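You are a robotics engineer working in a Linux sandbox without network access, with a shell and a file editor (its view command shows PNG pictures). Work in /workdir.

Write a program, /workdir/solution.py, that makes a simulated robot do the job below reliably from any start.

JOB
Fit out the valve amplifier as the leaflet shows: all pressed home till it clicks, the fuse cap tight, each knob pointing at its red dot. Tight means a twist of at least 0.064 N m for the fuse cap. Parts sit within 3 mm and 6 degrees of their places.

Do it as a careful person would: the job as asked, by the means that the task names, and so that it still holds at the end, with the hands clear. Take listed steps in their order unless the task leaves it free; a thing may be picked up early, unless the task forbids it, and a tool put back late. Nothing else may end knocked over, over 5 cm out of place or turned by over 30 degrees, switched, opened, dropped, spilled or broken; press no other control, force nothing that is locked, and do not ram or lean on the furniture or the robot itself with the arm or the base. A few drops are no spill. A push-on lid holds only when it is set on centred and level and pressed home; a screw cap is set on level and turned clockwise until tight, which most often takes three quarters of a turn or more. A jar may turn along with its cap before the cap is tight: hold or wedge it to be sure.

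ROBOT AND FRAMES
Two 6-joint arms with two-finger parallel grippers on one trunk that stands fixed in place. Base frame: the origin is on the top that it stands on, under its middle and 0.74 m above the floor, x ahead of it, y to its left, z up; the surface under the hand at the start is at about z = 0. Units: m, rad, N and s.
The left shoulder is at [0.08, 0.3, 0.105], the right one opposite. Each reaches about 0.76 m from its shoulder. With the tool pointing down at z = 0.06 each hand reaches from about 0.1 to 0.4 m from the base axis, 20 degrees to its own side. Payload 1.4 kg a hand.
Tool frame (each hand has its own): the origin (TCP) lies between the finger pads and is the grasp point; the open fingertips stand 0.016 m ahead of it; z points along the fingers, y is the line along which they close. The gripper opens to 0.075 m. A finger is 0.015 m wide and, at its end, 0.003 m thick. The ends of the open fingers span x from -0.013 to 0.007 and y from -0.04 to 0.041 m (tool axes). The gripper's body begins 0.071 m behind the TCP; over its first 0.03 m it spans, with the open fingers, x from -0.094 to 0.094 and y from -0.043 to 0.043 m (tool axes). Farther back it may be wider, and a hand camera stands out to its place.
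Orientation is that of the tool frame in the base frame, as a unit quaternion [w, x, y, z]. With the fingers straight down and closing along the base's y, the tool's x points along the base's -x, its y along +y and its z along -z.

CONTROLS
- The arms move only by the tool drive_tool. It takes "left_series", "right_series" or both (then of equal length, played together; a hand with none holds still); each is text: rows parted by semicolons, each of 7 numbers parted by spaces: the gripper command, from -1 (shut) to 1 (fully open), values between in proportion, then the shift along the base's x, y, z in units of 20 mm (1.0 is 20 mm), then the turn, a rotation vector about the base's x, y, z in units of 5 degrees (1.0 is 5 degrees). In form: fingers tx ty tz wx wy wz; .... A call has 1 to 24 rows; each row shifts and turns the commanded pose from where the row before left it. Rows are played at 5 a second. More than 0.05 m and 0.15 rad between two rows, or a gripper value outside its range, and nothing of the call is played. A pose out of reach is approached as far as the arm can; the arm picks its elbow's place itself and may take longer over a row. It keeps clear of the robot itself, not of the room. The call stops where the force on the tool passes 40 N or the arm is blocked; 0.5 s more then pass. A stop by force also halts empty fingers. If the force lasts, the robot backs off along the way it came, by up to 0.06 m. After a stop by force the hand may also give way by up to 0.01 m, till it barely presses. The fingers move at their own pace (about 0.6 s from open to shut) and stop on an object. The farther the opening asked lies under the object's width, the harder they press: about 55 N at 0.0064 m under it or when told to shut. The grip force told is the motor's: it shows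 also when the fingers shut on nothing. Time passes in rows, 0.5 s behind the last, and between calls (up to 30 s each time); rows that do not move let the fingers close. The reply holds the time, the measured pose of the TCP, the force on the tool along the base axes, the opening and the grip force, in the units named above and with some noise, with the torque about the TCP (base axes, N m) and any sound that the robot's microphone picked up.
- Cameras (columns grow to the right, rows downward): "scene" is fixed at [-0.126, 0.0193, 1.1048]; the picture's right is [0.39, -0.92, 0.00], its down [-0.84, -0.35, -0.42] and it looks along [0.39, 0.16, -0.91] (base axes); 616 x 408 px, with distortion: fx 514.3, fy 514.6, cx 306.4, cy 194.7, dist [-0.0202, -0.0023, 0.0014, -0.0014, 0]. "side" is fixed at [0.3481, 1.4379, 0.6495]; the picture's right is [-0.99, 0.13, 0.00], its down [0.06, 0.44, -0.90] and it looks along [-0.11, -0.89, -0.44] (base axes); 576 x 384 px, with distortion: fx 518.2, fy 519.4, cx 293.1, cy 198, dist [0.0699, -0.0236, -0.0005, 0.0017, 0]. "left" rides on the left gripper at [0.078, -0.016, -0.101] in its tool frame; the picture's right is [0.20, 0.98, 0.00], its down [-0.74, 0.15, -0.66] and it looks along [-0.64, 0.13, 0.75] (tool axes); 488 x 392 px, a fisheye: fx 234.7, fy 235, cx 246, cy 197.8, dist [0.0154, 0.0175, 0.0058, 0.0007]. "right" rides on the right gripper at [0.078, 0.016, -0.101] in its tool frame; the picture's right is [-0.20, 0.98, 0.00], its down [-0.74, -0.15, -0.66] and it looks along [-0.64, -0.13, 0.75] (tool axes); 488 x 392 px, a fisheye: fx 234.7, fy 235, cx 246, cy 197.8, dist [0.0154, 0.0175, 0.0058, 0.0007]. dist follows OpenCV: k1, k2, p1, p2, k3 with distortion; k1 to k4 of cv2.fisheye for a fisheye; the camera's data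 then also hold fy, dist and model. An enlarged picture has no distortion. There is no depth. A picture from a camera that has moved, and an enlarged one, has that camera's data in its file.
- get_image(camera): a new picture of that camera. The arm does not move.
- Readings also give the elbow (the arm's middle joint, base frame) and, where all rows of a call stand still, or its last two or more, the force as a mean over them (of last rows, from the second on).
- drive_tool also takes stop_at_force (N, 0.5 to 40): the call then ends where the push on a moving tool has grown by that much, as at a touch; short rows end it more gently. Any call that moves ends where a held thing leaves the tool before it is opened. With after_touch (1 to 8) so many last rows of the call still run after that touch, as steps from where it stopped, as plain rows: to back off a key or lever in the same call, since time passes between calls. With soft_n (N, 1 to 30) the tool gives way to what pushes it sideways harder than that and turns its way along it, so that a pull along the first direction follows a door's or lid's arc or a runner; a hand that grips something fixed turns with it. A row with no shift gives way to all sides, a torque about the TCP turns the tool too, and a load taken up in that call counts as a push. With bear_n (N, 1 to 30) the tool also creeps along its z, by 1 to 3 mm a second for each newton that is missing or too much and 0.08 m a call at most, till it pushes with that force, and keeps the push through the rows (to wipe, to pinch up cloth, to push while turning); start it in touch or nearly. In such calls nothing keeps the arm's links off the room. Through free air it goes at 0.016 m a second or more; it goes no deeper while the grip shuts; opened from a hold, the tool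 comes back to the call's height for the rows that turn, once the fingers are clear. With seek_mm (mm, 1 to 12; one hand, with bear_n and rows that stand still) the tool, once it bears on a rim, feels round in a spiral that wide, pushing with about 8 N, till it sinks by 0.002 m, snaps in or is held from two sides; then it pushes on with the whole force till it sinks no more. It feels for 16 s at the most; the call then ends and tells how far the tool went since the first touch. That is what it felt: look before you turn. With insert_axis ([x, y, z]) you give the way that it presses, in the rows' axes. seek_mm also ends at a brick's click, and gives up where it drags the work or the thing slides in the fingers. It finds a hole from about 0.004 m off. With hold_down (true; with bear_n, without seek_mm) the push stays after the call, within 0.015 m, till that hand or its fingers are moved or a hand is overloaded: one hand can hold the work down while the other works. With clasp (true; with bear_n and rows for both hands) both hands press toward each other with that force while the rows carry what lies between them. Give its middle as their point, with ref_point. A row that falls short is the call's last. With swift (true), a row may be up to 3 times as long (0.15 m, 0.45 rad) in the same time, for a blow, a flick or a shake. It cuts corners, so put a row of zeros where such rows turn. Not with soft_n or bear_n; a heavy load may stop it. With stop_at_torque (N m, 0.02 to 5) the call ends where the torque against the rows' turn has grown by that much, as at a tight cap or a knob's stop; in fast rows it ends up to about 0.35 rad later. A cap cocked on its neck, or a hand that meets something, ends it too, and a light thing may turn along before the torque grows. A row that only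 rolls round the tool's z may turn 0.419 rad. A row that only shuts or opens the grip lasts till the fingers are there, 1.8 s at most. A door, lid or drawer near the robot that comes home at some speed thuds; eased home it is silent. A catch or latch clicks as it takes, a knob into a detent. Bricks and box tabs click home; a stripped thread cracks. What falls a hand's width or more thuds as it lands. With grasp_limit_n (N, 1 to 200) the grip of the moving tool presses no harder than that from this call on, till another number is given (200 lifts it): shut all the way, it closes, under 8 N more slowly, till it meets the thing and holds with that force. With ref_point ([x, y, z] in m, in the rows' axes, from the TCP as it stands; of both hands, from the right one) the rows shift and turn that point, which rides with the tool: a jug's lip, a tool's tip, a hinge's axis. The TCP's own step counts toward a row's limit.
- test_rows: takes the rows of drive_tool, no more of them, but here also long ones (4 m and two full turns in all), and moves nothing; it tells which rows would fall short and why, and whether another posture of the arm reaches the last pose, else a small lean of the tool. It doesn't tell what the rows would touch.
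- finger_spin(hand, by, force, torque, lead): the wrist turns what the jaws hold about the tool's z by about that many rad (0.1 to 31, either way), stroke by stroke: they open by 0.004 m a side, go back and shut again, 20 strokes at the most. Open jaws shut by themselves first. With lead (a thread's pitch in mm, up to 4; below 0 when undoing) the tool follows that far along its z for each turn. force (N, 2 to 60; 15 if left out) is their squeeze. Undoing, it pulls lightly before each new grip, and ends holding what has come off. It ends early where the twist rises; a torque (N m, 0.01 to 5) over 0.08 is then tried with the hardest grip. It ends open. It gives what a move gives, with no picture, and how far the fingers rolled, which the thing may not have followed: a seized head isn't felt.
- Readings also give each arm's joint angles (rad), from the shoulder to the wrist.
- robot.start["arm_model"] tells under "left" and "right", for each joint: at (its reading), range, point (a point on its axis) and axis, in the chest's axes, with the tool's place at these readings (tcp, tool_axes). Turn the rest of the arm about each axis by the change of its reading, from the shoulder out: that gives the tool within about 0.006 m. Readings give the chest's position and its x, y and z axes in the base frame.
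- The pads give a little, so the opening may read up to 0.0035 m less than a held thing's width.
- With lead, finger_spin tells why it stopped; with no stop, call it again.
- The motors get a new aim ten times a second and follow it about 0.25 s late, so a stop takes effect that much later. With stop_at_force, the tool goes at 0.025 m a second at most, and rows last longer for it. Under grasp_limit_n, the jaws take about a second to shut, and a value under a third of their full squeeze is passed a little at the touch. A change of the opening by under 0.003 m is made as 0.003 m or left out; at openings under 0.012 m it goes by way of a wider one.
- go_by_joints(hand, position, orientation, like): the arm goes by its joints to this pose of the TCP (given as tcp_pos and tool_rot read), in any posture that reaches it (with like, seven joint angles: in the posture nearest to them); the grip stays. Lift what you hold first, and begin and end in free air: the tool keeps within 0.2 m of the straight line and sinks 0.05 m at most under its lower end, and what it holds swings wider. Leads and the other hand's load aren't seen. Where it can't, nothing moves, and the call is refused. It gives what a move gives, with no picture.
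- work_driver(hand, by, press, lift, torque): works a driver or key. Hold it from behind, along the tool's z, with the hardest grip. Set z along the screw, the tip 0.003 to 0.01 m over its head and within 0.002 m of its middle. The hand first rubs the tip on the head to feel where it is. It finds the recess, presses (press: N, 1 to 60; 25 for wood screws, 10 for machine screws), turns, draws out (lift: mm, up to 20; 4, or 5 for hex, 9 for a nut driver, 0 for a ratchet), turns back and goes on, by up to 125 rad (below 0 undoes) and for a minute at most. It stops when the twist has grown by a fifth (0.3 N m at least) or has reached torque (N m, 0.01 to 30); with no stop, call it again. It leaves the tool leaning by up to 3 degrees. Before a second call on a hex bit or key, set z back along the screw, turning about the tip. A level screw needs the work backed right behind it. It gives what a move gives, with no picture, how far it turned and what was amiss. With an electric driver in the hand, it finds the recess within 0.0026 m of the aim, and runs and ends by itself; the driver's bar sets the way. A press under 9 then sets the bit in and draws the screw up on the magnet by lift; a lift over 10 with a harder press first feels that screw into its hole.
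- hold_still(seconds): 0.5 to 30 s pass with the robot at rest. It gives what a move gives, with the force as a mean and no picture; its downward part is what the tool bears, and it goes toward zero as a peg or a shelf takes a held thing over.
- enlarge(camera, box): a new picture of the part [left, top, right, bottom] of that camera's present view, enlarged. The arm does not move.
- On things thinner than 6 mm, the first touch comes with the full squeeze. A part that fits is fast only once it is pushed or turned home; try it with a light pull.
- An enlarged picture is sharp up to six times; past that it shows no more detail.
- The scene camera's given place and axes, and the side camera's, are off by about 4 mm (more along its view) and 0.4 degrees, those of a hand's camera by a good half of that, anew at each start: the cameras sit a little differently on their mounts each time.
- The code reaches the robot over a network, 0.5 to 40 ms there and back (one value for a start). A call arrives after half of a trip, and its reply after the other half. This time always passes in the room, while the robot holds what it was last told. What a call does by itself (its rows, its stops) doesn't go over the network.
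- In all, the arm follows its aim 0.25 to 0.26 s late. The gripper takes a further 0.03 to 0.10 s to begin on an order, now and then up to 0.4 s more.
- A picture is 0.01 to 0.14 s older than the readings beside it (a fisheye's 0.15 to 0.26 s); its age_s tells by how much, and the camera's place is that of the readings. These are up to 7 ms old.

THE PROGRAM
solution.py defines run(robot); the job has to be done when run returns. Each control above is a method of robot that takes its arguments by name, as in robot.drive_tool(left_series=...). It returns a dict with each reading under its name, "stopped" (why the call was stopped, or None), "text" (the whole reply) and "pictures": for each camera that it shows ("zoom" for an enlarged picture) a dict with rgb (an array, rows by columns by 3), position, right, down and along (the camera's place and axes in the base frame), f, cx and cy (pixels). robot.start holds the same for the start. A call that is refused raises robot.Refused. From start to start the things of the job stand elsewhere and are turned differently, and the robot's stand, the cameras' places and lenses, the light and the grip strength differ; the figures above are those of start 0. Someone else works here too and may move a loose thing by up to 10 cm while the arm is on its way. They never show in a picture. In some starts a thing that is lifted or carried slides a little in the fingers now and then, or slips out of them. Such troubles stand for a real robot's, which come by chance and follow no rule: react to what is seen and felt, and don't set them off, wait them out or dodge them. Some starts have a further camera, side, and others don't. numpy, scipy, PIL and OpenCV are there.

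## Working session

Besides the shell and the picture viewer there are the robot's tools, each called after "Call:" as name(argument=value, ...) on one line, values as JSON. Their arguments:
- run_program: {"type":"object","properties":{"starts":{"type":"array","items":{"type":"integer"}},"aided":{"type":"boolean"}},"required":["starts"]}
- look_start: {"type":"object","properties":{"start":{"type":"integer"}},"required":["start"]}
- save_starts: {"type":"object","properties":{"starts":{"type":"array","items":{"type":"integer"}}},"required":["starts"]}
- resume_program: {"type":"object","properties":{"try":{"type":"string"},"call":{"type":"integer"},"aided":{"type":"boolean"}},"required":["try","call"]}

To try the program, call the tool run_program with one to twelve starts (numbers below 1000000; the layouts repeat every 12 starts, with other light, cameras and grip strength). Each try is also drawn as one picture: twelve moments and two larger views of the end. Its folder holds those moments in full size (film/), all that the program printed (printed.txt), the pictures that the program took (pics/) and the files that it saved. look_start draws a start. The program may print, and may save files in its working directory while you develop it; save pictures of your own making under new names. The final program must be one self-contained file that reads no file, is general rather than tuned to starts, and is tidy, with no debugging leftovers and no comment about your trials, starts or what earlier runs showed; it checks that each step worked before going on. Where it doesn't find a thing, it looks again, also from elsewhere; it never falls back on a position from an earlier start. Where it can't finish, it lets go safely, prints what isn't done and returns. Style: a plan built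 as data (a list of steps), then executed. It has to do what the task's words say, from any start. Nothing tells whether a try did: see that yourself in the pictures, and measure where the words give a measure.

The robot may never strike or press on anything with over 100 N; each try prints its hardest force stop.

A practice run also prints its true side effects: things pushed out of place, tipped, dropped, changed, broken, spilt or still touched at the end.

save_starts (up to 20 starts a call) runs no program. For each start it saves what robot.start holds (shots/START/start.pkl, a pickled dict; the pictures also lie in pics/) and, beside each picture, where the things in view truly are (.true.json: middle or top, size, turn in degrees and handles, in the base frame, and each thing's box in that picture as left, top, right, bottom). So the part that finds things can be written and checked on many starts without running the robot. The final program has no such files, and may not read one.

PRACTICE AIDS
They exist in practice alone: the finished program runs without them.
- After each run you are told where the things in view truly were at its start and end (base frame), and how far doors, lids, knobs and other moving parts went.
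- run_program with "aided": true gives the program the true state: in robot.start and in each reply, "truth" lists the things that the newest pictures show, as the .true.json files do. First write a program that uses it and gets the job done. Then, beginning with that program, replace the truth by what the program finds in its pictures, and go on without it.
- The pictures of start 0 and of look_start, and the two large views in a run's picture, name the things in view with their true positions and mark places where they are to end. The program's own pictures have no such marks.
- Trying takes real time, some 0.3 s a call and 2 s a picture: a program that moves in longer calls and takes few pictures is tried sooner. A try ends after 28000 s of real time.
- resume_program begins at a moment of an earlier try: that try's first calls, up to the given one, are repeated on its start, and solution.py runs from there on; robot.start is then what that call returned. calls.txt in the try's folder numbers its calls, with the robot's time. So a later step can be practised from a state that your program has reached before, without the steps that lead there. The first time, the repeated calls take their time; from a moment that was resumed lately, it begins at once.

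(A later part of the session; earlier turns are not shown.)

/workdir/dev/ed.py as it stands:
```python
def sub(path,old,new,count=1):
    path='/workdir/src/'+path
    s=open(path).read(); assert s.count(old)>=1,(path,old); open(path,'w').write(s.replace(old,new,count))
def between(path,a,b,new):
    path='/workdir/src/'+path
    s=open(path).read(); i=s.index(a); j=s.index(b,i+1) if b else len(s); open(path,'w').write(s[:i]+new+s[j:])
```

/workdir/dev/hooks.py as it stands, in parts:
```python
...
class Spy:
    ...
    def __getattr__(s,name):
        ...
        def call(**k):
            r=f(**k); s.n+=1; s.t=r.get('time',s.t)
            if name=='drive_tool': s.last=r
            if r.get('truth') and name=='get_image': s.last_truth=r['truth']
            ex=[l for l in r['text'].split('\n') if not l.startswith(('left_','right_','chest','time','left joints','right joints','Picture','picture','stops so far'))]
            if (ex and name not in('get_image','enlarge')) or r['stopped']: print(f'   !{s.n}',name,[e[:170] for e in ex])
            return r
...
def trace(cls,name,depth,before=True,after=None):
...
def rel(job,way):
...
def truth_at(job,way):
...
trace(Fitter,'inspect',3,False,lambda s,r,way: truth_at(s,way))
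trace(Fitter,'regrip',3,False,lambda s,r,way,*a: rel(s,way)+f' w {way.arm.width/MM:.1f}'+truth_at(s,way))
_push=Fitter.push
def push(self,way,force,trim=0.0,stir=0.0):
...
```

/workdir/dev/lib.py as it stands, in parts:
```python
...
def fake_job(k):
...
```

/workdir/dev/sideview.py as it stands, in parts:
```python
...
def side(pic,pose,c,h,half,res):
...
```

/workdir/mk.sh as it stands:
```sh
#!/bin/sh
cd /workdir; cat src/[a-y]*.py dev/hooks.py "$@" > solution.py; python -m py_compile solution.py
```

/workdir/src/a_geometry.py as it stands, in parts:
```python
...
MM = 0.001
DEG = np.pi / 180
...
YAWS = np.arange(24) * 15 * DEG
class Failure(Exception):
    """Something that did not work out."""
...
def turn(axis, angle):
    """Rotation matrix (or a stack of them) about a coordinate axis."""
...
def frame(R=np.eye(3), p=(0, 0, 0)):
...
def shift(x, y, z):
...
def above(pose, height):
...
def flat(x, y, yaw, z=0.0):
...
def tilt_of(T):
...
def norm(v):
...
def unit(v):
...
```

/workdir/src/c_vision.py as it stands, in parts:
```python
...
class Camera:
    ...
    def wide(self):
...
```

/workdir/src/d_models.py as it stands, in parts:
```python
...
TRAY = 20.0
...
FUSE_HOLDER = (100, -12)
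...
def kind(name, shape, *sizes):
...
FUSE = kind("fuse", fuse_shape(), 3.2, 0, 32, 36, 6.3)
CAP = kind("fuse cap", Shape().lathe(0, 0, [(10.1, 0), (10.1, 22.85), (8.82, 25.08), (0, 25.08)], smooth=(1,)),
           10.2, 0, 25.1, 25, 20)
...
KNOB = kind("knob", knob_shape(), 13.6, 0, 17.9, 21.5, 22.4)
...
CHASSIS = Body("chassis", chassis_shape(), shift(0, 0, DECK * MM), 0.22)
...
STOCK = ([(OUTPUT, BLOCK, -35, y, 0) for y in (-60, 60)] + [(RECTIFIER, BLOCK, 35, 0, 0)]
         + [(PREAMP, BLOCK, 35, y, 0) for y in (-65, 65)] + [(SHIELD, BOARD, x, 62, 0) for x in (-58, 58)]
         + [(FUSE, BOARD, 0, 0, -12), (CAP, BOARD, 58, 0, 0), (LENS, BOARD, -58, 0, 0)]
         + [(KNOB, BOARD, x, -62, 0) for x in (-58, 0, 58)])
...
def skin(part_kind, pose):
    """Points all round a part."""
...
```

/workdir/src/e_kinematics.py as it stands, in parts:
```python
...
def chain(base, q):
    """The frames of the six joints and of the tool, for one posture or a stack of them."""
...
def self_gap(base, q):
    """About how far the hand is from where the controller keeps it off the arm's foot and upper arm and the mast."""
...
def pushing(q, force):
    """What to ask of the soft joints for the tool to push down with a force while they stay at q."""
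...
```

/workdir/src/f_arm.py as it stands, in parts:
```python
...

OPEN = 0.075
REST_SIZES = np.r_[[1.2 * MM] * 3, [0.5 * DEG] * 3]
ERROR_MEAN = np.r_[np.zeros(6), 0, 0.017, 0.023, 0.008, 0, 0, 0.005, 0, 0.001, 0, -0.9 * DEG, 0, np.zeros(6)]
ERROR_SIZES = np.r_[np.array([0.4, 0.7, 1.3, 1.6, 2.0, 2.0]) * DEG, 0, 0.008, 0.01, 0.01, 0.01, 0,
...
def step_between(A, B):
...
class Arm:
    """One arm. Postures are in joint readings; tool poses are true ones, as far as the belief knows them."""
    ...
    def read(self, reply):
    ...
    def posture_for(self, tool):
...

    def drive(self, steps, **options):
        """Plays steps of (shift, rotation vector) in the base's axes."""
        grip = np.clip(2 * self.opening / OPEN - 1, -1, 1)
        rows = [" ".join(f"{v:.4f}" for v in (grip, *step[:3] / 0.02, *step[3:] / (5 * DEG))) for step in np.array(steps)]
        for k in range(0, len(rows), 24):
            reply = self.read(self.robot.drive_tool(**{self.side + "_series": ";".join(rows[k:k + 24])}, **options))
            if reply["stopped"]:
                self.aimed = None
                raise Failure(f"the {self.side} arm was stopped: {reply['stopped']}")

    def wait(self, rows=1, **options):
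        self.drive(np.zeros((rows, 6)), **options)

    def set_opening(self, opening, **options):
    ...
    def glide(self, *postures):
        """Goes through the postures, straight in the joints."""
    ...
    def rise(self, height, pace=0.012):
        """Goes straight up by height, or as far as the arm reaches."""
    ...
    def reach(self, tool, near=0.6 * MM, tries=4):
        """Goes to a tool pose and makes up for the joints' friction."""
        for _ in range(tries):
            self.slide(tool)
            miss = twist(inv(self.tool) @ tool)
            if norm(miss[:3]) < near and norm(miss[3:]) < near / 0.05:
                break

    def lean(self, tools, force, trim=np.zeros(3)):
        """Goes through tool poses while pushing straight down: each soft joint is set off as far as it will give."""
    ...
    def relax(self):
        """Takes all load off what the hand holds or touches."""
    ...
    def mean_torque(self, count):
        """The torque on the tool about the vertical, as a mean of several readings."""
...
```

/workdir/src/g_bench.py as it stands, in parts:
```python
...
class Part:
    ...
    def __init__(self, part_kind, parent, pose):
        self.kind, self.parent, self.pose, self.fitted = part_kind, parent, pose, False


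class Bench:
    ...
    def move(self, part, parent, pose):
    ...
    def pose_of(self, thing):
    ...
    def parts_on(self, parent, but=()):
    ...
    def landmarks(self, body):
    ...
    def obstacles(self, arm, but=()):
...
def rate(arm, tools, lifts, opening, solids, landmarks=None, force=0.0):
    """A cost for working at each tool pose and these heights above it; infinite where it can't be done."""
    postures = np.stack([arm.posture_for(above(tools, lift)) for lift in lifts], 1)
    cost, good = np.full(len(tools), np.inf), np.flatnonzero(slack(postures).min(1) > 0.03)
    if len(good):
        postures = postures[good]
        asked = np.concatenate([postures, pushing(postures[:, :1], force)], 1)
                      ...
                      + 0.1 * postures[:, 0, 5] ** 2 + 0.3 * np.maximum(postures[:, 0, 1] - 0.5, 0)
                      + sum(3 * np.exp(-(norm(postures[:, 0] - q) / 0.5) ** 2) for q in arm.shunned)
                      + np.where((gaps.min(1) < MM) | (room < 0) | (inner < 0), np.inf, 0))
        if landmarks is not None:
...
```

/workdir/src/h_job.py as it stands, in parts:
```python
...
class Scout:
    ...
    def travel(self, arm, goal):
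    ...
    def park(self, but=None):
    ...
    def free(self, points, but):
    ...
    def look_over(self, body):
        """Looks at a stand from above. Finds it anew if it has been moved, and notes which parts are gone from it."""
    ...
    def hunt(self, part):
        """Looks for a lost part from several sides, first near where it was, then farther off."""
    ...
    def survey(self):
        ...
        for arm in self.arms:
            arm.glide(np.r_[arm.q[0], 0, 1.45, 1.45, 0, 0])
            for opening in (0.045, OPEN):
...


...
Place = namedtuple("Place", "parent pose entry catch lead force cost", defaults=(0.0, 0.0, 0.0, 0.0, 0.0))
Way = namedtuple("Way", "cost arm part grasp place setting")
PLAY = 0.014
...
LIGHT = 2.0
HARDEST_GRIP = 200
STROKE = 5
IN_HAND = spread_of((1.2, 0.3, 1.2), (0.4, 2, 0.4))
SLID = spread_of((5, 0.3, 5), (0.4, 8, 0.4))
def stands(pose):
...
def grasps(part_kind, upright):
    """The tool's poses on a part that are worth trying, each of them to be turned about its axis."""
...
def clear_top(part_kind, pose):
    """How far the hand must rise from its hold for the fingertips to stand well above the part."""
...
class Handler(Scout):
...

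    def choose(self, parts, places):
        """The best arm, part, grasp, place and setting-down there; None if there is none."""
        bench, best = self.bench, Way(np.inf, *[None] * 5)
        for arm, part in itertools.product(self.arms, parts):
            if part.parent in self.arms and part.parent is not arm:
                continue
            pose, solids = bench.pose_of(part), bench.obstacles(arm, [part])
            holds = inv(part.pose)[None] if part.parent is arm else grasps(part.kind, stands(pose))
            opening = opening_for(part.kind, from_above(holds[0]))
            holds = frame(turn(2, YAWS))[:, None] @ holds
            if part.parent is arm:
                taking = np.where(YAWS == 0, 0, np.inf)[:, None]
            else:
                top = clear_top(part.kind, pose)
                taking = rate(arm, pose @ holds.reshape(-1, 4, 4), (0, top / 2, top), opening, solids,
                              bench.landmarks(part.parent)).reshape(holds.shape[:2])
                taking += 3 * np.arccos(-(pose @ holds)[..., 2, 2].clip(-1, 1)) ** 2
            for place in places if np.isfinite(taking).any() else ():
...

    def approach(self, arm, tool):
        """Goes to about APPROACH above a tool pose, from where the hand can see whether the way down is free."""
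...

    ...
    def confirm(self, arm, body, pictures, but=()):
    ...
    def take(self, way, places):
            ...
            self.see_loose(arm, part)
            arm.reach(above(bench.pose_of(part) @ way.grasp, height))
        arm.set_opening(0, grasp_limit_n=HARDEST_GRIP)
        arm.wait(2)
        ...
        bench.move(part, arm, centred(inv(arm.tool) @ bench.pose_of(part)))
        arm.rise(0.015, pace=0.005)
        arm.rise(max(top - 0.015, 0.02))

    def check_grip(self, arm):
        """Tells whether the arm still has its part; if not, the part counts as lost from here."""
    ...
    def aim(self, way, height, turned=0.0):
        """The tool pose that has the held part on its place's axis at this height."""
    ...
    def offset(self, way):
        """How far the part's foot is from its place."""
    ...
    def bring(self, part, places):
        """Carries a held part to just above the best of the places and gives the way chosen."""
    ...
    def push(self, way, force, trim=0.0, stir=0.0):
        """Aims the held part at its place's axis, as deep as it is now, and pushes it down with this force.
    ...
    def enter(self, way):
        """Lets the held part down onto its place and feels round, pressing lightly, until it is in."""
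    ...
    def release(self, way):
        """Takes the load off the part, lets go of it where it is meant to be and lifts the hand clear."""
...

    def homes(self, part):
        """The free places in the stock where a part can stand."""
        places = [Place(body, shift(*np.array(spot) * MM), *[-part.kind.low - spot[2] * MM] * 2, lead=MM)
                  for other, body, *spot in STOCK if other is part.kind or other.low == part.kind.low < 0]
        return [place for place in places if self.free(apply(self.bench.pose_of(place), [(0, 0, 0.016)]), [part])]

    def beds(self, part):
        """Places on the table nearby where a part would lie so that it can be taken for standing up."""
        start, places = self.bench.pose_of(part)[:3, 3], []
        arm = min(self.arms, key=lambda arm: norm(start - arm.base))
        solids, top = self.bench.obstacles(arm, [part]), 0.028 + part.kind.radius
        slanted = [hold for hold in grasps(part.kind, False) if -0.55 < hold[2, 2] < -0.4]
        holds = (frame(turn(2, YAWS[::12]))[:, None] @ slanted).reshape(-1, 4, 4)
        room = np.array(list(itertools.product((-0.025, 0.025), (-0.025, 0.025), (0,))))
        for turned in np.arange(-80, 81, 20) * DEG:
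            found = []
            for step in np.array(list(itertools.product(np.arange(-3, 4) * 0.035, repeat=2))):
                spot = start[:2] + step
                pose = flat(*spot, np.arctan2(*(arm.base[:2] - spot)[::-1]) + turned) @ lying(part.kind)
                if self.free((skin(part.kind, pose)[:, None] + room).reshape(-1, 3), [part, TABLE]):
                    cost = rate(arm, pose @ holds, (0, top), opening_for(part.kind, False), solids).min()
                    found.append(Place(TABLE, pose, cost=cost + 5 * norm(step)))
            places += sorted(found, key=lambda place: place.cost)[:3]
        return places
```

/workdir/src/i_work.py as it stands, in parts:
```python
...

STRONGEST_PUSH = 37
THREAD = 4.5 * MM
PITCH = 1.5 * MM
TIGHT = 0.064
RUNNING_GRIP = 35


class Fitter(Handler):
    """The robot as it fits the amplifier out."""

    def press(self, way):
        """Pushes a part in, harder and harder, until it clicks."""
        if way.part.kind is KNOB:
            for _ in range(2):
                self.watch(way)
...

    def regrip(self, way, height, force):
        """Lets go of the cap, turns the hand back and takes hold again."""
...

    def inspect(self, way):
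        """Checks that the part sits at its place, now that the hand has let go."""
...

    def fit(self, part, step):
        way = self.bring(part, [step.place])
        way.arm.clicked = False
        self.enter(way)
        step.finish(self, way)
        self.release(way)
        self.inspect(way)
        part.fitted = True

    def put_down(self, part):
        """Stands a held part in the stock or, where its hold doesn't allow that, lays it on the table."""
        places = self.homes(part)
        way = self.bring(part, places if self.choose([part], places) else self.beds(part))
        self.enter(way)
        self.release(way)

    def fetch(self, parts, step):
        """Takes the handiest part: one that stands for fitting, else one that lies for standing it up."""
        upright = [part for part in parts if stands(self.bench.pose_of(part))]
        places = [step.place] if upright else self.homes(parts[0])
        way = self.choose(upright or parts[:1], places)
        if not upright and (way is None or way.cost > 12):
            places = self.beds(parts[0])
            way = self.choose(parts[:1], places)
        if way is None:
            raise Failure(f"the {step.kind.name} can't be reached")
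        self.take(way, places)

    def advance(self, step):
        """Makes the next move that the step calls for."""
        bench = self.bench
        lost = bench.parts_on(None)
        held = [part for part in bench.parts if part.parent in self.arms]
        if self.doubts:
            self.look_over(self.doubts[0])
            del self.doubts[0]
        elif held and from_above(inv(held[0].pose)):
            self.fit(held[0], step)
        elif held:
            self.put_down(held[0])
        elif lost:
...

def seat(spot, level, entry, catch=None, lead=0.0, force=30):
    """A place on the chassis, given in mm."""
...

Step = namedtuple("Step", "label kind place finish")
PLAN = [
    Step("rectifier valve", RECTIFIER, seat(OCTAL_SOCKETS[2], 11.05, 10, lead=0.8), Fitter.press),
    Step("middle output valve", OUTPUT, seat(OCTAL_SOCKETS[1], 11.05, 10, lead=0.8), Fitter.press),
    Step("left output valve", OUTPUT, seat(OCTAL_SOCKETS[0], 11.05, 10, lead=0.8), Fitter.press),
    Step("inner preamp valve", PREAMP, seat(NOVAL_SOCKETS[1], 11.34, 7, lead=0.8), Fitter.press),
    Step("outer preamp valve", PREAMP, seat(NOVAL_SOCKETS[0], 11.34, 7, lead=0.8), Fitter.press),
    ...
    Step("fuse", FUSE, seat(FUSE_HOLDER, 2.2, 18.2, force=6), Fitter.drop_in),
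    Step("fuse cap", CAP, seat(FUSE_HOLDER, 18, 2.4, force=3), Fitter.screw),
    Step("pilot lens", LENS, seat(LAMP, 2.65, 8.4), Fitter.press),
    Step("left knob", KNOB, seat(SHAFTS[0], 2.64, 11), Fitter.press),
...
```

```bash
cd /workdir/dev && cp -r ../src /tmp/src_bak1 && cat > p1.py <<'E'
from ed import *
between('f_arm.py','    def drive(self, steps, **options):','    def wait(self','''    def series(self, steps):
        """The rows for steps of (shift, rotation vector) in the base's axes."""
        grip = np.clip(2 * self.opening / OPEN - 1, -1, 1)
        rows = [" ".join(f"{v:.4f}" for v in (grip, *step[:3] / 0.02, *step[3:] / (5 * DEG))) for step in steps]
        return {self.side + "_series": ";".join(rows)}

    def drive(self, steps, **options):
        for k in range(0, len(steps), 24):
            reply = self.read(self.robot.drive_tool(**self.series(steps[k:k + 24]), **options))
            if reply["stopped"]:
                self.aimed = None
                raise Failure(f"the {self.side} arm was stopped: {reply['stopped']}")

    def allows(self, q):
        """Whether the controller lets the hand go to a posture, and a little nearer to the robot's body."""
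        if self_gap(self.base, q) > 0.045:
            return True
        high = np.r_[q[0], RAISED, 0, 0]
        poses = list(chain(self.base, np.r_[np.linspace(self.q, high, 10), np.linspace(high, q, 10)[1:]])[-1])
        nearest = min(self.base[:2], np.zeros(2), key=lambda foot: norm(foot - poses[-1][:2, 3]))
        poses.append(shift(*0.007 * unit(nearest - poses[-1][:2, 3]), 0) @ poses[-1])
        reply = self.robot.test_rows(**self.series([step_between(A, B) for A, B in zip(poses, poses[1:])]))
        return f"{len(poses) - 1} (" not in reply["text"]

''')
sub('f_arm.py','OPEN = 0.075\n','OPEN = 0.075\nRAISED = (0, 1.45, 1.45)\n')
sub('h_job.py','arm.glide(np.r_[arm.q[0], 0, 1.45, 1.45, 0, 0])','arm.glide(np.r_[arm.q[0], RAISED, 0, 0])')
sub('f_arm.py','''        """Goes to a tool pose and makes up for the joints' friction."""''','''        """Goes to a tool pose and makes up for the joints' friction. Gives how far off it ends."""''')
sub('f_arm.py','''near / 0.05:
                break
''','''near / 0.05:
                break
        return norm(miss[:3])
''')
sub('g_bench.py','self.kind, self.parent, self.pose, self.fitted = part_kind, parent, pose, False','self.kind, self.parent, self.pose = part_kind, parent, pose\n        self.fitted, self.times_taken = False, 0')
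sub('g_bench.py','sum(3 * np.exp(-(norm(postures[:, 0] - q) / 0.5) ** 2) for q in arm.shunned)','sum(4 * np.exp(-(norm(postures[:, 0] - q) / 0.4) ** 2) for q in arm.shunned)')
sub('h_job.py','''    def choose(self, parts, places):
        """The best arm''','''    def best_way(self, parts, places):
        """The best arm''')
sub('h_job.py','''    def approach(self, arm, tool):''','''    def choose(self, parts, places):
        """The best way that the controller allows, if a few tries find one."""
        for _ in range(10):
            way = self.best_way(parts, places)
            if way is None:
                return None
            arm = way.arm
            ends = [(self.bench.pose_of(way.place) @ way.setting, way.place.force)]
            ends += [(self.bench.pose_of(way.part) @ way.grasp, 0)] * (way.part.parent is not arm)
            barred = [q for q, force in ((arm.posture_for(tool), force) for tool, force in ends)
                      if not arm.allows(pushing(q, force))]
            if not barred:
                break
            arm.shunned += barred
        return way

    def approach(self, arm, tool):''')
sub('h_job.py','''            arm.reach(above(bench.pose_of(part) @ way.grasp, height))
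''','''            if arm.reach(above(bench.pose_of(part) @ way.grasp, height)) > 0.003:
                raise Failure(f"the hand does not get to the {part.kind.name}")
''')
sub('h_job.py','''        arm.rise(0.015, pace=0.005)
''','''        part.times_taken += 1
        arm.rise(0.015, pace=0.005)
''')
between('h_job.py','    def homes(self, part):','    def beds(self','''    def homes(self, part):
        """The free places in the stock where a part can stand."""
        places = []
        for other, body, *spot in STOCK:
            if other.low == part.kind.low and (other is FUSE) == (part.kind is FUSE):
                depth, pose = -part.kind.low - spot[2] * MM, shift(*np.array(spot) * MM)
                points = skin(part.kind, self.bench.pose(body) @ pose)
                if self.free(np.maximum(points, (-np.inf, -np.inf, (TRAY + 3) * MM)), [part]):
                    yaws = YAWS[::6] if part.kind is KNOB else [0]
                    places += [Place(body, pose @ flat(0, 0, yaw), depth, depth, lead=MM) for yaw in yaws]
        return places

    def stopovers(self, part, goal):
        """The free places in the stock, each with the cost of going on from there to a goal."""
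        parent, pose, places = part.parent, part.pose, []
        for place in self.homes(part):
            part.parent, part.pose = place.parent, place.pose
            way = self.best_way([part], [goal])
            places += [place._replace(cost=way.cost)] if way else []
        part.parent, part.pose = parent, pose
        return places

''')
between('i_work.py','STRONGEST_PUSH = 37','    def press(self','''STRONGEST_PUSH = 37
TIGHT = 0.064
RUNNING_GRIP = 35
AWKWARD = 7


class Fitter(Handler):
    """The robot as it fits the amplifier out."""

    def __init__(self, robot):
        super().__init__(robot)
        self.tries_left = 0

''')
between('i_work.py','    def regrip(self','    def inspect(self','''    def start_thread(self, way):
        """Gives the cap as much of a first stroke as the hand has room for."""
        self.push(way, 4)
        if self.offset(way)[2] > 0.002:
            raise Failure("the fuse cap does not go onto its neck")
        tools = np.array([self.aim(way, 0, -angle) for angle in STROKE])
        cost = rate(way.arm, tools, (0, 0.03), way.part.kind.width + PLAY, self.bench.obstacles(way.arm))
        room = np.argmin(np.r_[cost < cost[0] + 4, False])
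        if room:
            way.arm.lean(tools[:room], LIGHT)

    def wrench(self, place):
        """The best arm and hold for turning the cap through whole strokes."""
        cap, options = next(part for part in self.bench.parts if part.kind is CAP), []
        holds = frame(turn(2, YAWS))[:, None] @ grasps(CAP, True)
        for arm in self.arms:
            cost = rate(arm, self.bench.pose_of(place) @ holds.reshape(-1, 4, 4), (0, 0.03), CAP.width + PLAY,
                        self.bench.obstacles(arm, [cap]), self.bench.landmarks(CHASSIS), 3).reshape(holds.shape[:2])
            cost = np.max([np.roll(cost, k, 0) for k in range(round(STROKE[-1] / YAWS[1]) + 1)], 0)
            cost += 20 * np.arccos(-holds[..., 2, 2].clip(-1, 1)) ** 2
            hold = holds[np.unravel_index(np.argmin(cost), cost.shape)]
            options.append(Way(cost.min(), arm, cap, hold, place, hold))
        way = min(options, key=lambda option: option.cost)
        if not np.isfinite(way.cost):
            raise Failure("there is no room to turn the fuse cap")
        return way

    def tighten(self, step):
        """Turns the cap clockwise, stroke by stroke, until it stops, and then draws it tight."""
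        def tool(angle=0.0):
            return self.bench.pose_of(step.place) @ flat(0, 0, -angle) @ way.grasp

        def go_to(height):
            self.confirm(arm, CHASSIS, [arm.camera.wide()])
            arm.reach(above(tool(), height), tries=3)

        def take_hold(force):
            arm.reach(tool(), tries=2)
            go_to(0)
            arm.set_opening(0, grasp_limit_n=force)
            arm.wait(3)
            if abs(arm.width - CAP.width) > 0.004:
                raise Failure("the fingers missed the fuse cap")

        def twist_through(angles, force=LIGHT):
            arm.lean([tool(angle) for angle in angles], force)
            return arm.mean_torque(6)

        def let_go():
            arm.relax()
            arm.set_opening(CAP.width + PLAY)

        way = self.wrench(step.place)
        arm, top = way.arm, clear_top(CAP, step.place.pose) + 0.005
        arm.opening = CAP.width + PLAY
        self.approach(arm, above(tool(), top))
        arm.wait()
        self.confirm(arm, CHASSIS, [arm.camera.wide()])
        self.travel(arm, arm.posture_for(above(tool(), top)))
        for height in (top - 0.008, 0):
            arm.wait()
            go_to(height)
        idle = twist_through(STROKE, 0)
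        for _ in range(24):
            take_hold(RUNNING_GRIP)
            stopped = twist_through(STROKE) > idle + 0.06
            let_go()
            if stopped:
                take_hold(HARDEST_GRIP)
                tight = any(twist_through([angle]) > idle + TIGHT + 0.04 for angle in np.arange(1, 9) * DEG)
                let_go()
                if tight:
                    way.part.pose = step.place.pose
                    arm.rise(top)
                    return True
        raise Failure("the fuse cap does not get tight")

''')
between('i_work.py','    def fit(self, part, step):','def seat(spot','''    def fit(self, part, step):
        way = self.bring(part, [step.place])
        way.arm.clicked = False
        self.enter(way)
        step.finish(self, way)
        self.release(way)
        self.inspect(way)
        part.fitted = True

    def put_down(self, part, goal=None):
        """Stands a held part in the stock, handy for its goal, or else lays it on the table."""
        for find_places in (lambda: self.stopovers(part, goal) if goal else [], lambda: self.homes(part),
                            lambda: self.beds(part)):
            places = find_places()
            if self.best_way([part], places):
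                break
        way = self.bring(part, places)
        self.enter(way)
        self.release(way)

    def fetch(self, parts, goal):
        """Takes the handiest part: for fitting it if that can be done well, else for setting it down handier."""
        upright = [part for part in parts if stands(self.bench.pose_of(part))]
        places = [goal] if upright else self.stopovers(parts[0], goal)
        way = self.choose(upright or parts[:1], places)
        for part in upright or parts[:1]:
            if way is None or way.cost > AWKWARD * (1 + part.times_taken + (not upright)):
                others = self.stopovers(part, goal) if upright else self.beds(part)
                other = self.choose([part], others)
                if other and (way is None or other.cost < way.cost):
                    way, places = other, others
        if way is None:
            raise Failure(f"the {parts[0].kind.name} can't be reached")
        self.tries_left = 2 if way.place is goal else 0
        self.take(way, places)

    def install(self, step):
        """Makes the next move toward fitting one more part, and tells whether it is fitted."""
        held = [part for part in self.bench.parts if part.parent in self.arms]
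        if held and self.tries_left:
            self.tries_left -= 1
            self.fit(held[0], step)
            return True
        if held:
            self.put_down(held[0], step.place)
        elif self.bench.parts_on(None):
            self.hunt(self.bench.parts_on(None)[0])
        else:
            self.fetch([part for part in self.bench.parts if part.kind is step.kind and not part.fitted], step.place)
        return False

    def back_off(self):
        """After a mishap, takes the load off each hand and lifts it clear, with whatever it still holds."""
        for arm in self.arms:
            if arm.tool[2, 3] < CLEAR_HEIGHT - 0.01:
                arm.shunned.append(arm.q)
                arm.relax()
                if not (self.bench.parts_on(arm) and self.check_grip(arm)):
                    arm.set_opening(max(arm.opening, arm.width + PLAY * (arm.opening == 0)))
                arm.rise(min(0.07, CLEAR_HEIGHT - arm.tool[2, 3]), pace=0.005)

    def carry_out(self, step):
        """Works at a step, through mishaps, until it is done, and tells whether it is."""
        mishaps, stuck = 0, False
        for arm in self.arms:
            arm.shunned.clear()
        for _ in range(40):
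            try:
                if stuck:
                    stuck = False
                    self.back_off()
                if self.doubts:
                    self.look_over(self.doubts[0])
                    del self.doubts[0]
                elif step.action(self, step):
                    return True
            except (Failure, self.robot.Refused) as trouble:
                print(f"{step.label}: {trouble}")
                mishaps, stuck = mishaps + 1, True
                if mishaps > 9:
                    break
        return False

    def withdraw(self):
        """Lifts the hands clear, puts down whatever is still held and takes both arms out of the way."""
        for _ in range(3):
            try:
                self.back_off()
                for part in [part for part in self.bench.parts if part.parent in self.arms]:
                    self.put_down(part)
                return self.park()
            except (Failure, self.robot.Refused) as trouble:
                print(trouble)


''')
sub('i_work.py','AWKWARD = 7\n','STROKE = np.arange(16) * 5 * DEG\nAWKWARD = 7\nCLEAR_HEIGHT = 0.23\n')
sub('h_job.py','STROKE = 5\n','')
s=open('/workdir/src/i_work.py').read()
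import re
s=s.replace('Step = namedtuple("Step", "label kind place finish")','Step = namedtuple("Step", "label kind place finish action", defaults=(Fitter.install,))')
s=s.replace('''force=3), Fitter.screw),
''','''force=3), Fitter.start_thread),
    Step("tightening the fuse cap", CAP, seat(FUSE_HOLDER, 13.5, 0), None, Fitter.tighten),
''')
open('/workdir/src/i_work.py','w').write(s)
s=open('hooks.py').read()
s=s.replace("trace(Fitter,'regrip',3,False,lambda s,r,way,*a: rel(s,way)+f' w {way.arm.width/MM:.1f}'+truth_at(s,way))\n","trace(Fitter,'wrench',1,False,res)\n_allows=Arm.allows\ndef allows(self,q):\n    r=_allows(self,q)\n    if not r: print('barred',self.side,q,round(self_gap(self.base,q)/MM))\n    return r\nArm.allows=allows\n")
s=s.replace("ex=[l for l in r['text']","ex=[] if name=='test_rows' else [l for l in r['text']").replace("or r['stopped']","or r.get('stopped')")
open('hooks.py','w').write(s)
E
python p1.py && cd .. && ./mk.sh && cat > dev/f6.py <<'E'
from lib import *
Fitter.choose=Fitter.best_way
def fake_take(self,way,places): self.way=way
Fitter.take=fake_take
rng=np.random.default_rng(int(os.environ.get('SEED',0)))
for k in map(int,sys.argv[1:]):
    job=fake_job(k); b=job.bench; out=[]; t=time.time()
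    for p in b.parts:
        if p.kind is KNOB: p.pose=p.pose@flat(0,0,rng.uniform(-3.14,3.14))
    for st in PLAN:
        if st.finish is None:
            w=job.wrench(st.place); out.append(f'screw {w.arm.side[0]}{w.cost:.1f} L{180-tilt_of(w.grasp)/DEG:.0f}'); continue
        for _ in range(4):
            ps=[p for p in b.parts if p.kind is st.kind and not p.fitted]
            try: job.fetch(ps,st.place)
            except Failure: out.append(st.kind.name[:4]+' NONE'); b.move(ps[0],CHASSIS,st.place.pose); ps[0].fitted=True; break
            w=job.way; part=w.part; a=w.arm; q0=a.posture_for(b.pose_of(part)@w.grasp); q1=pushing(a.posture_for(b.pose_of(w.place)@w.setting),w.place.force)
            g=min(self_gap(a.base,q0),self_gap(a.base,q1))
            out.append(f'{st.kind.name[:4] if w.place is st.place else "VIA"} {a.side[0]}{w.cost:.1f} L{180-tilt_of(w.grasp)/DEG:.0f}'+(f' g{g/MM:.0f}' if g<0.025 else ''))
            b.move(part,w.place.parent,w.place.pose); part.times_taken+=1
            if w.place is st.place: part.fitted=True; break
    print(k,'|'.join(out[3:]),round(time.time()-t))
E
cd dev; (python f6.py 1 2 3 6 &  python f6.py 5 7 8 11; wait)
```

```text
5 prea l2.8 L20|prea l2.1 L10|valv l4.0 L20|valv l2.3 L10|fuse l4.4 L0|fuse l2.7 L0|screw l4.4 L10|pilo l6.7 L0|knob l5.3 L10 g22|knob l4.0 L0|knob l6.5 L20 g22 4
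7 prea l1.9 L10|VIA l6.7 L20 g23|prea l2.3 L10|valv r3.0 L20|valv r2.2 L20|fuse r5.9 L30|fuse r4.9 L30|screw l1.3 L0|pilo l7.4 L30|knob r3.7 L10|knob r4.4 L30|knob r5.3 L20 4
8 prea l2.2 L10|prea l2.9 L10|valv r3.9 L30|valv r3.8 L30|fuse r3.8 L10|fuse r1.9 L10|screw r1.5 L0|pilo r8.9 L10|knob r4.6 L10|knob r3.8 L0|knob r4.5 L0 4
11 prea l1.7 L10|VIA l6.3 L20 g23|prea l2.0 L10|valv l2.2 L20|valv r5.4 L10 g19|fuse r4.6 L30|fuse r2.9 L30|screw l2.7 L10|pilo l7.3 L10|knob r3.3 L0|knob r3.9 L0|knob r4.8 L10 6
1 prea l1.7 L10|VIA l6.3 L20 g23|prea l2.0 L10|valv l2.2 L20|valv r4.7 L10 g21|fuse r4.6 L30|fuse r2.8 L30|screw l2.7 L10|pilo l7.4 L10|knob r4.0 L0|knob r4.0 L30|knob r4.9 L10 6
2 prea l2.2 L10|prea l4.9 L20 g23|valv l3.0 L30|VIA r2.8 L0|valv l2.3 L30|fuse r4.1 L0|fuse r2.1 L0|screw l3.8 L0|pilo r6.8 L0|knob l4.5 L10|knob r5.0 L20 g23|knob r7.2 L30 g18 10
3 prea l2.1 L10|VIA l6.4 L20|prea l2.4 L20|valv r2.8 L20|valv r2.3 L20|fuse r6.0 L30|fuse r4.5 L30|screw l1.3 L0|pilo l7.5 L30|knob r5.6 L10 g20|knob r4.6 L30|VIA r12.5 L30 g18|knob r4.8 L30 8
6 prea l3.9 L10|prea l2.3 L10|valv l6.0 L10|VIA r3.8 L10|valv l3.2 L10|fuse l4.2 L0|fuse l2.5 L0|screw l2.3 L0|pilo l6.7 L0|knob l7.7 L10|knob l7.5 L0 g14|knob l5.6 L10 38
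```

Call:
run_program(starts=[48,49,50,51,52,53,54,55,56,57,58,59], aided=true)

```text
start 48: the program ran to its end; ended at 2080 s after 1758 calls; force stops 0; side effects: none; picture: runs/024_start48/film.png
truly, at the start (base frame, m): valve amplifier chassis middle [0.293, 0.282, 0.057], turned -83.0 degrees; ceramic fuse middle [0.286, -0.048, 0.024], turned -59.0 degrees; output valve middle [0.137, 0.647, 0.015], turned -55.0 degrees; output valve middle [0.305, 0.585, 0.052], turned -90.0 degrees; rectifier valve middle [0.245, 0.515, 0.056], turned -90.0 degrees; preamp valve middle [0.18, 0.515, 0.042], turned -90.0 degrees; valve shield middle [0.309, 0.034, 0.052], turned -59.0 degrees; preamp valve middle [0.31, 0.515, 0.042], turned -90.0 degrees; valve shield middle [0.369, -0.065, 0.052], turned -59.0 degrees; pointer knob middle [0.203, -0.03, 0.029], turned -59.0 degrees; pointer knob middle [0.233, -0.08, 0.029], turned -59.0 degrees; pointer knob middle [0.263, -0.13, 0.029], turned -59.0 degrees; fuse cap middle [0.316, -0.097, 0.033], turned -59.0 degrees; pilot lens middle [0.256, 0.002, 0.029], turned -59.0 degrees; red band t-shirt middle [0.377, -0.272, 0.037], its own corners (two of the hem, then the upper outer ends) [[0.436, -0.247, 0.001], [0.386, -0.294, 0.001], [0.271, -0.261, 0.006], [0.351, -0.232, 0.001]], the middle of its top edge [0.364, -0.255, 0.073], 17% lying open; amplifier leaflet middle [0.556, 0.133, 0.133], turned -84.0 degrees
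truly, at the end (base frame, m): valve amplifier chassis middle [0.293, 0.282, 0.057], turned -83.0 degrees; ceramic fuse middle [0.292, 0.182, 0.075], turned 21.0 degrees; output valve middle [0.334, 0.344, 0.1], turned 136.0 degrees; output valve middle [0.341, 0.288, 0.101], turned 157.0 degrees; rectifier valve middle [0.347, 0.232, 0.104], turned -158.0 degrees; preamp valve middle [0.269, 0.362, 0.09], turned 173.0 degrees; valve shield middle [0.269, 0.362, 0.09], turned -53.0 degrees; preamp valve middle [0.242, 0.409, 0.09], turned -53.0 degrees; valve shield middle [0.242, 0.409, 0.09], turned -38.0 degrees; pointer knob middle [0.243, 0.261, 0.068], turned -84.0 degrees; pointer knob middle [0.236, 0.316, 0.068], turned -82.0 degrees; pointer knob middle [0.249, 0.207, 0.068], turned -82.0 degrees; fuse cap middle [0.293, 0.182, 0.083], turned 22.0 degrees; pilot lens middle [0.257, 0.142, 0.068], turned 7.0 degrees; valve block middle [0.246, 0.55, 0.01], turned -90.0 degrees
1  1.1] tilt [0.8 0.7] yaw -0.3 F [-0.78, 0.24, 2.52]
     push 4 @1739 [0.2 0.  0.9] tilt [0.8 0.7] yaw -0.0 F [-1.04, 0.33, 6.14]
     push 6 @1740 [-0.2 -0.2  0.5] tilt [0.8 0.7] yaw -0.1 F [-0.66, 0.17, 7.28]
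     push 8 @1741 [-0.2  0.1  0.5] tilt [0.9 0.8] yaw -0.1 F [-0.28, -0.11, 8.28]
     push 10 @1742 [-0.3  0.3  0.3] tilt [0.9 0.9] yaw -0.1 F [-0.34, -0.24, 10.74]
   !1743 drive_tool ['heard: snap']
     push 12 @1743 [-0.6 -0.1 -0.8] tilt [1. 1.] yaw -0.1 F [-1.01, 0.46, 11.29]
     push 6 @1744 [-0.4 -0.1 -0.5] tilt [1. 1.] yaw -0.1 F [-1.1, 0.23, 6.18]
       fit#382 sight chassis @1752 share 0.54 n 308 step [-0.2 -0.2  0.4] [-0.1  0.3  0.1]
       fit#383 gauge knob @1752 share 0.54 n 350 step [-0.4 -0.   0.2] [ 0.1 -0.2  0.9]
    gauge(left, knob) -> 1 [-0.4 -0.   0.2] [ 0.1 -0.2  0.9]
   inspect([left knob cost 1.8 lean 10 on chassis]) ->  TRUE [-0.9 -0.8] z -1 tilt 0 yaw 1
 back_off() @1752 t 2067 cpu 329
The amplifier is fitted out.
END calls 1758 t 2080.0 cpu 329
............................................................................................................................................................................................................................................................................................................................................................................................................................................................................................................................................................................................................................................................................................................................................................................................................................................................................................................................................................................................................................................................................................................................................................................................................................................................................................................................................................................................................................................................................................................................................................

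start 49: the program ran to its end; ended at 1840 s after 1658 calls; force stops 0; side effects: none; picture: runs/024_start49/film.png
truly, at the start (base frame, m): valve amplifier chassis middle [0.251, 0.059, 0.057], turned 0.0 degrees; ceramic fuse middle [0.29, -0.169, 0.024], turned -71.0 degrees; output valve middle [0.116, 0.435, 0.015], turned -95.0 degrees; output valve middle [0.305, 0.385, 0.052], turned -90.0 degrees; rectifier valve middle [0.245, 0.315, 0.056], turned -90.0 degrees; preamp valve middle [0.18, 0.315, 0.042], turned -90.0 degrees; valve shield middle [0.329, -0.094, 0.052], turned -71.0 degrees; preamp valve middle [0.31, 0.315, 0.042], turned -90.0 degrees; valve shield middle [0.367, -0.203, 0.052], turned -71.0 degrees; pointer knob middle [0.212, -0.134, 0.029], turned -71.0 degrees; pointer knob middle [0.231, -0.189, 0.029], turned -71.0 degrees; pointer knob middle [0.25, -0.244, 0.029], turned -71.0 degrees; fuse cap middle [0.309, -0.223, 0.033], turned -71.0 degrees; pilot lens middle [0.271, -0.114, 0.029], turned -71.0 degrees; valve block middle [0.245, 0.35, 0.01], turned -90.0 degrees; red band t-shirt middle [0.377, -0.473, 0.037], its own corners (two of the hem, then the upper outer ends) [[0.436, -0.447, 0.001], [0.386, -0.494, 0.001], [0.272, -0.461, 0.006], [0.351, -0.432, 0.001]], the middle of its top edge [0.365, -0.459, 0.076], 16% lying open
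truly, at the end (base frame, m): valve amplifier chassis middle [0.251, 0.059, 0.057], turned 0.0 degrees; output valve middle [0.195, 0.106, 0.101], turned 115.0 degrees; output valve middle [0.251, 0.107, 0.1], turned -105.0 degrees; rectifier valve middle [0.307, 0.107, 0.104], turned -136.0 degrees; preamp valve middle [0.119, 0.023, 0.09], turned 91.0 degrees; valve shield middle [0.169, 0.045, 0.09], turned -105.0 degrees; preamp valve middle [0.169, 0.045, 0.09], turned -165.0 degrees; valve shield middle [0.119, 0.024, 0.09], turned -120.0 degrees; pointer knob middle [0.266, 0.007, 0.068], turned 0.0 degrees; pointer knob middle [0.321, 0.007, 0.068], turned 1.0 degrees; pointer knob middle [0.211, 0.007, 0.068], turned 1.0 degrees; fuse cap middle [0.351, 0.047, 0.083], turned 0.0 degrees; pilot lens middle [0.386, 0.007, 0.068], turned -30.0 degrees
0.5 -0.1 -0.6] tilt [-0.   0.1] yaw 0.1 F [0.43, 0.74, 10.33]
     push 12 @1639 [-0.2 -0.8 -1. ] tilt [0.2 0. ] yaw -0.0 F [0.1, 1.0, 12.09]
     push 14 @1640 [-0.7 -0.3 -1.4] tilt [0.1 0.1] yaw 0.1 F [0.72, 0.96, 13.87]
     push 16 @1641 [-0.7 -0.6 -1.8] tilt [0.  0.1] yaw 0.2 F [0.55, 1.26, 15.95]
     push 18 @1642 [-1.  -0.5 -2.3] tilt [0.2 0.2] yaw 0.3 F [-0.13, 0.7, 16.76]
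   !1643 drive_tool ['heard: snap']
     push 20 @1643 [-1.2 -0.3 -3.1] tilt [0.3 0.1] yaw 0.3 F [1.05, 1.66, 19.44]
     push 10 @1644 [-0.5 -0.1 -1.9] tilt [-0.   0.2] yaw 0.2 F [0.38, 0.69, 10.15]
       fit#399 sight chassis @1652 share 0.71 n 344 step [-0.2 -0.1  0.2] [-0. -0. -0.]
       fit#400 gauge knob @1652 share 0.63 n 354 step [0.1 0.1 0. ] [ 0.2 -0.5  1.4]
    gauge(right, knob) -> 1 [0.1 0.1 0. ] [ 0.2 -0.5  1.4]
   inspect([right knob cost 1.7 lean 10 on chassis]) ->  TRUE [0. 0.] z -1 tilt 0 yaw 1
 back_off() @1652 t 1823 cpu 169
The amplifier is fitted out.
END calls 1658 t 1840.3 cpu 169
............................................................................................................................................................................................................................................................................................................................................................................................................................................................................................................................................................................................................................................................................................................................................................................................................................................................................................................................................................................................................................................................................................................................................................................................................................................................................................................................................................................................................................................................................................................................................................

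start 50: the program ran to its end; ended at 1778 s after 1586 calls; force stops 0; side effects: none; picture: runs/024_start50/film.png
truly, at the start (base frame, m): valve amplifier chassis middle [0.302, 0.084, 0.057], turned -99.0 degrees; ceramic fuse middle [0.241, -0.215, 0.024], turned -96.0 degrees; output valve middle [0.185, 0.385, 0.052], turned -90.0 degrees; output valve middle [0.305, 0.385, 0.052], turned -90.0 degrees; rectifier valve middle [0.245, 0.315, 0.056], turned -90.0 degrees; preamp valve middle [0.18, 0.315, 0.042], turned -90.0 degrees; valve shield middle [0.308, -0.164, 0.052], turned -96.0 degrees; preamp valve middle [0.31, 0.315, 0.042], turned -90.0 degrees; valve shield middle [0.297, -0.279, 0.052], turned -96.0 degrees; pointer knob middle [0.185, -0.151, 0.029], turned -96.0 degrees; pointer knob middle [0.179, -0.209, 0.029], turned -96.0 degrees; pointer knob middle [0.173, -0.267, 0.029], turned -96.0 degrees; fuse cap middle [0.235, -0.273, 0.033], turned -96.0 degrees; pilot lens middle [0.247, -0.158, 0.029], turned -96.0 degrees; valve block middle [0.245, 0.35, 0.01], turned -90.0 degrees; red band t-shirt middle [0.377, -0.473, 0.037], its own corners (two of the hem, then the upper outer ends) [[0.436, -0.447, 0.001], [0.386, -0.494, 0.001], [0.272, -0.461, 0.006], [0.351, -0.432, 0.001]], the middle of its top edge [0.365, -0.459, 0.076], 16% lying open
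truly, at the end (base frame, m): valve amplifier chassis middle [0.302, 0.084, 0.057], turned -99.0 degrees; output valve middle [0.358, 0.132, 0.1], turned -159.0 degrees; output valve middle [0.349, 0.077, 0.1], turned 141.0 degrees; rectifier valve middle [0.341, 0.021, 0.104], turned -99.0 degrees; preamp valve middle [0.288, 0.22, 0.09], turned 51.0 degrees; valve shield middle [0.301, 0.167, 0.09], turned -39.0 degrees; preamp valve middle [0.301, 0.167, 0.09], turned -131.0 degrees; valve shield middle [0.288, 0.22, 0.09], turned -158.0 degrees; pointer knob middle [0.257, 0.131, 0.068], turned -98.0 degrees; pointer knob middle [0.248, 0.077, 0.068], turned -96.0 degrees; pointer knob middle [0.24, 0.023, 0.068], turned -100.0 degrees; fuse cap middle [0.275, -0.013, 0.083], turned 66.0 degrees; pilot lens middle [0.23, -0.041, 0.068], turned 7.0 degrees
[-0.6  0.1] yaw -0.3 F [0.17, 0.03, 4.04]
     push 6 @1567 [ 0.4 -0.5  0.6] tilt [-0.8 -0.1] yaw -0.4 F [-0.61, -1.1, 5.8]
     push 8 @1568 [ 0.2 -0.4  0.3] tilt [-0.7 -0.2] yaw -0.2 F [-0.68, -0.71, 6.88]
     push 10 @1569 [ 0.5 -0.4 -0.1] tilt [-1.  -0.4] yaw -0.4 F [0.24, -0.48, 9.17]
     push 12 @1570 [ 0.5 -0.5 -0.4] tilt [-0.8 -0.5] yaw -0.3 F [0.35, 0.42, 12.15]
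   !1571 drive_tool ['heard: snap']
     push 14 @1571 [ 0.4 -0.8 -1.7] tilt [-0.7 -0.5] yaw -0.6 F [-0.37, 0.34, 12.28]
     push 7 @1572 [-0.  -0.1 -0.8] tilt [-0.8 -0.5] yaw -1.1 F [-0.58, -0.9, 7.32]
       fit#378 sight chassis @1580 share 0.71 n 274 step [-0.2 -0.4  0.6] [0.1 0.2 0. ]
       fit#379 gauge knob @1580 share 0.57 n 354 step [0.1 0.  0.5] [-0.4  0.4 -1.1]
    gauge(right, knob) -> 1 [0.1 0.  0.5] [-0.4  0.4 -1.1]
   inspect([right knob cost 1.2 lean 10 on chassis]) ->  TRUE [-0.1  0.3] z -1 tilt 0 yaw -1
 back_off() @1580 t 1762 cpu 204
The amplifier is fitted out.
END calls 1586 t 1777.9 cpu 204
............................................................................................................................................................................................................................................................................................................................................................................................................................................................................................................................................................................................................................................................................................................................................................................................................................................................................................................................................................................................................................................................................................................................................................................................................................................................................................................................................................................................................................................................................................................................................................

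start 51: the program ran to its end; ended at 5465 s after 1660 calls; force stops 0; side effects: none; picture: runs/024_start51/film.png
truly, at the start (base frame, m): valve amplifier chassis middle [0.269, 0.071, 0.057], turned 82.0 degrees; ceramic fuse middle [0.245, -0.25, 0.024], turned -104.0 degrees; output valve middle [0.17, 0.448, 0.015], turned -110.0 degrees; output valve middle [0.314, 0.376, 0.052], turned -96.0 degrees; rectifier valve middle [0.247, 0.312, 0.056], turned -96.0 degrees; preamp valve middle [0.182, 0.319, 0.042], turned -96.0 degrees; valve shield middle [0.319, -0.208, 0.052], turned -104.0 degrees; preamp valve middle [0.311, 0.306, 0.042], turned -96.0 degrees; valve shield middle [0.292, -0.321, 0.052], turned -104.0 degrees; pointer knob middle [0.199, -0.179, 0.029], turned -104.0 degrees; pointer knob middle [0.185, -0.235, 0.029], turned -104.0 degrees; pointer knob middle [0.171, -0.292, 0.029], turned -104.0 degrees; fuse cap middle [0.232, -0.306, 0.033], turned -104.0 degrees; pilot lens middle [0.259, -0.193, 0.029], turned -104.0 degrees; valve block middle [0.25, 0.347, 0.01], turned -96.0 degrees; amplifier parts board middle [0.245, -0.25, 0.01], turned -104.0 degrees
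truly, at the end (base frame, m): valve amplifier chassis middle [0.269, 0.071, 0.057], turned 82.0 degrees; output valve middle [0.17, 0.448, 0.015], turned -110.0 degrees; output valve middle [0.282, 0.145, 0.071], turned -100.0 degrees; rectifier valve middle [0.229, 0.133, 0.104], turned -142.0 degrees; preamp valve middle [0.182, 0.319, 0.042], turned -96.0 degrees; valve shield middle [0.319, -0.208, 0.052], turned -104.0 degrees; preamp valve middle [0.311, 0.306, 0.042], turned -96.0 degrees; valve shield middle [0.292, -0.321, 0.052], turned -104.0 degrees; pointer knob middle [0.199, -0.179, 0.029], turned -104.0 degrees; pointer knob middle [0.185, -0.235, 0.029], turned -104.0 degrees; pointer knob middle [0.171, -0.292, 0.029], turned -104.0 degrees; fuse cap middle [0.232, -0.306, 0.033], turned -104.0 degrees; pilot lens middle [0.259, -0.193, 0.029], turned -104.0 degrees
06 -0.24  0.  ]) -> left
       fit#213 sight parts board @1617 share 0.54 n 867 step [ 1.1 -0.1 -0.1] [-0.1 -0.3 -0. ]
    search() -> like 0.11 left at [-91.  37.  14.] axis [-0.83  0.56 -0.03]
    vantage([0.06 0.4  0.  ]) -> left
    search() -> like 0.14 left at [-78. 258.  10.] axis [-0.77 -0.64 -0.04]
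    vantage([-0.1   0.24  0.  ]) -> left
    search() -> like 0.15 left at [-111.  383.   17.] axis [-0.11  0.99  0.01]
    vantage([-0.1  -0.24  0.  ]) -> right
    search() -> like 0.11 right at [-106.   27.   19.] axis [ 0.01  1.   -0.  ]
    vantage([-0.1  0.4  0. ]) -> left
    search() -> like 0.13 left at [174. 212.  13.] axis [-0.82  0.57  0.  ]
middle output valve: the output valve is nowhere to be seen
 back_off() @1655 t 5447 cpu 2827
Not done: middle output valve, left output valve, inner preamp valve, outer preamp valve, inner shield, outer shield, fuse, fuse cap, tightening the fuse cap, pilot lens, left knob, middle knob, right knob
END calls 1660 t 5465.2 cpu 2827
............................................................................................................................................................................................................................................................................................................................................................................................................................................................................................................................................................................................................................................................................................................................................................................................................................................................................................................................................................................................................................................................................................................................................................................................................................................................................................................................................................................................................................................................................................................................................................

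start 52: the program ran to its end; ended at 1537 s after 1428 calls; force stops 0; side effects: none; picture: runs/024_start52/film.png
truly, at the start (base frame, m): valve amplifier chassis middle [0.277, 0.288, 0.057], turned -83.0 degrees; ceramic fuse middle [0.271, -0.025, 0.024], turned -90.0 degrees; output valve middle [0.06, 0.631, 0.015], turned 80.0 degrees; output valve middle [0.255, 0.585, 0.052], turned -90.0 degrees; rectifier valve middle [0.195, 0.515, 0.056], turned -90.0 degrees; preamp valve middle [0.13, 0.515, 0.042], turned -90.0 degrees; valve shield middle [0.332, 0.034, 0.052], turned -90.0 degrees; preamp valve middle [0.26, 0.515, 0.042], turned -90.0 degrees; valve shield middle [0.333, -0.082, 0.052], turned -90.0 degrees; pointer knob middle [0.208, 0.033, 0.029], turned -90.0 degrees; pointer knob middle [0.209, -0.025, 0.029], turned -90.0 degrees; pointer knob middle [0.209, -0.083, 0.029], turned -90.0 degrees; fuse cap middle [0.271, -0.083, 0.033], turned -90.0 degrees; pilot lens middle [0.27, 0.033, 0.029], turned -90.0 degrees; red band t-shirt middle [0.327, -0.273, 0.037], its own corners (two of the hem, then the upper outer ends) [[0.386, -0.247, 0.001], [0.336, -0.294, 0.001], [0.222, -0.261, 0.006], [0.301, -0.232, 0.001]], the middle of its top edge [0.315, -0.259, 0.076], 16% lying open; amplifier leaflet middle [0.527, 0.141, 0.133], turned -92.0 degrees
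truly, at the end (base frame, m): valve amplifier chassis middle [0.277, 0.289, 0.057], turned -83.0 degrees; ceramic fuse middle [0.277, 0.188, 0.075], turned -158.0 degrees; output valve middle [0.318, 0.35, 0.1], turned 75.0 degrees; output valve middle [0.325, 0.294, 0.101], turned 142.0 degrees; rectifier valve middle [0.331, 0.239, 0.104], turned -159.0 degrees; preamp valve middle [0.253, 0.368, 0.09], turned 142.0 degrees; valve shield middle [0.253, 0.368, 0.09], turned -83.0 degrees; preamp valve middle [0.226, 0.416, 0.09], turned -53.0 degrees; valve shield middle [0.226, 0.416, 0.09], turned -53.0 degrees; pointer knob middle [0.233, 0.213, 0.068], turned -83.0 degrees; pointer knob middle [0.22, 0.322, 0.068], turned -83.0 degrees; pointer knob middle [0.227, 0.268, 0.068], turned -83.0 degrees; fuse cap middle [0.277, 0.188, 0.083], turned -9.0 degrees; pilot lens middle [0.241, 0.148, 0.068], turned -83.0 degrees; valve block middle [0.194, 0.549, 0.01], turned -90.0 degrees
0.9] yaw 0.1 F [0.28, 0.13, 12.63]
     push 14 @1411 [-0.7 -0.7  0.2] tilt [-0.2  0.9] yaw 0.5 F [-0.65, -0.25, 14.76]
     push 16 @1412 [-1.1 -1.2  0.1] tilt [-0.2  0.9] yaw 0.3 F [0.46, 0.4, 16.53]
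   !1413 drive_tool ['heard: snap']
     push 18 @1413 [-1.1 -1.1 -0.9] tilt [-0.2  0.9] yaw 0.3 F [-0.31, -0.64, 16.85]
     push 9 @1414 [-0.7 -0.8 -0.5] tilt [0.  0.9] yaw 0.8 F [-0.79, -0.45, 9.23]
       fit#345 sight chassis @1422 share 0.71 n 331 step [-0.1 -0.   0. ] [ 0.1 -0.2 -0. ]
       fit#346 gauge knob @1422 share 0.55 n 350 step [-0.2  0.   0.6] [-0.4  0.2  1.5]
    gauge(left, knob) -> 1 [-0.2  0.   0.6] [-0.4  0.2  1.5]
   inspect([left knob cost 2.3 lean 0 on chassis]) ->  TRUE [ 0.1 -0.9] z -1 tilt 0 yaw 0
 back_off() @1422 t 1522 cpu 133
   !1426 drive_tool ['left hand out of reach, approached as far as the arm can: row 14 (row 14: joint 4 at its end (1 is at the shoulder); short by 0.004 m and 0.0 rad)']
The amplifier is fitted out.
END calls 1428 t 1536.7 cpu 133
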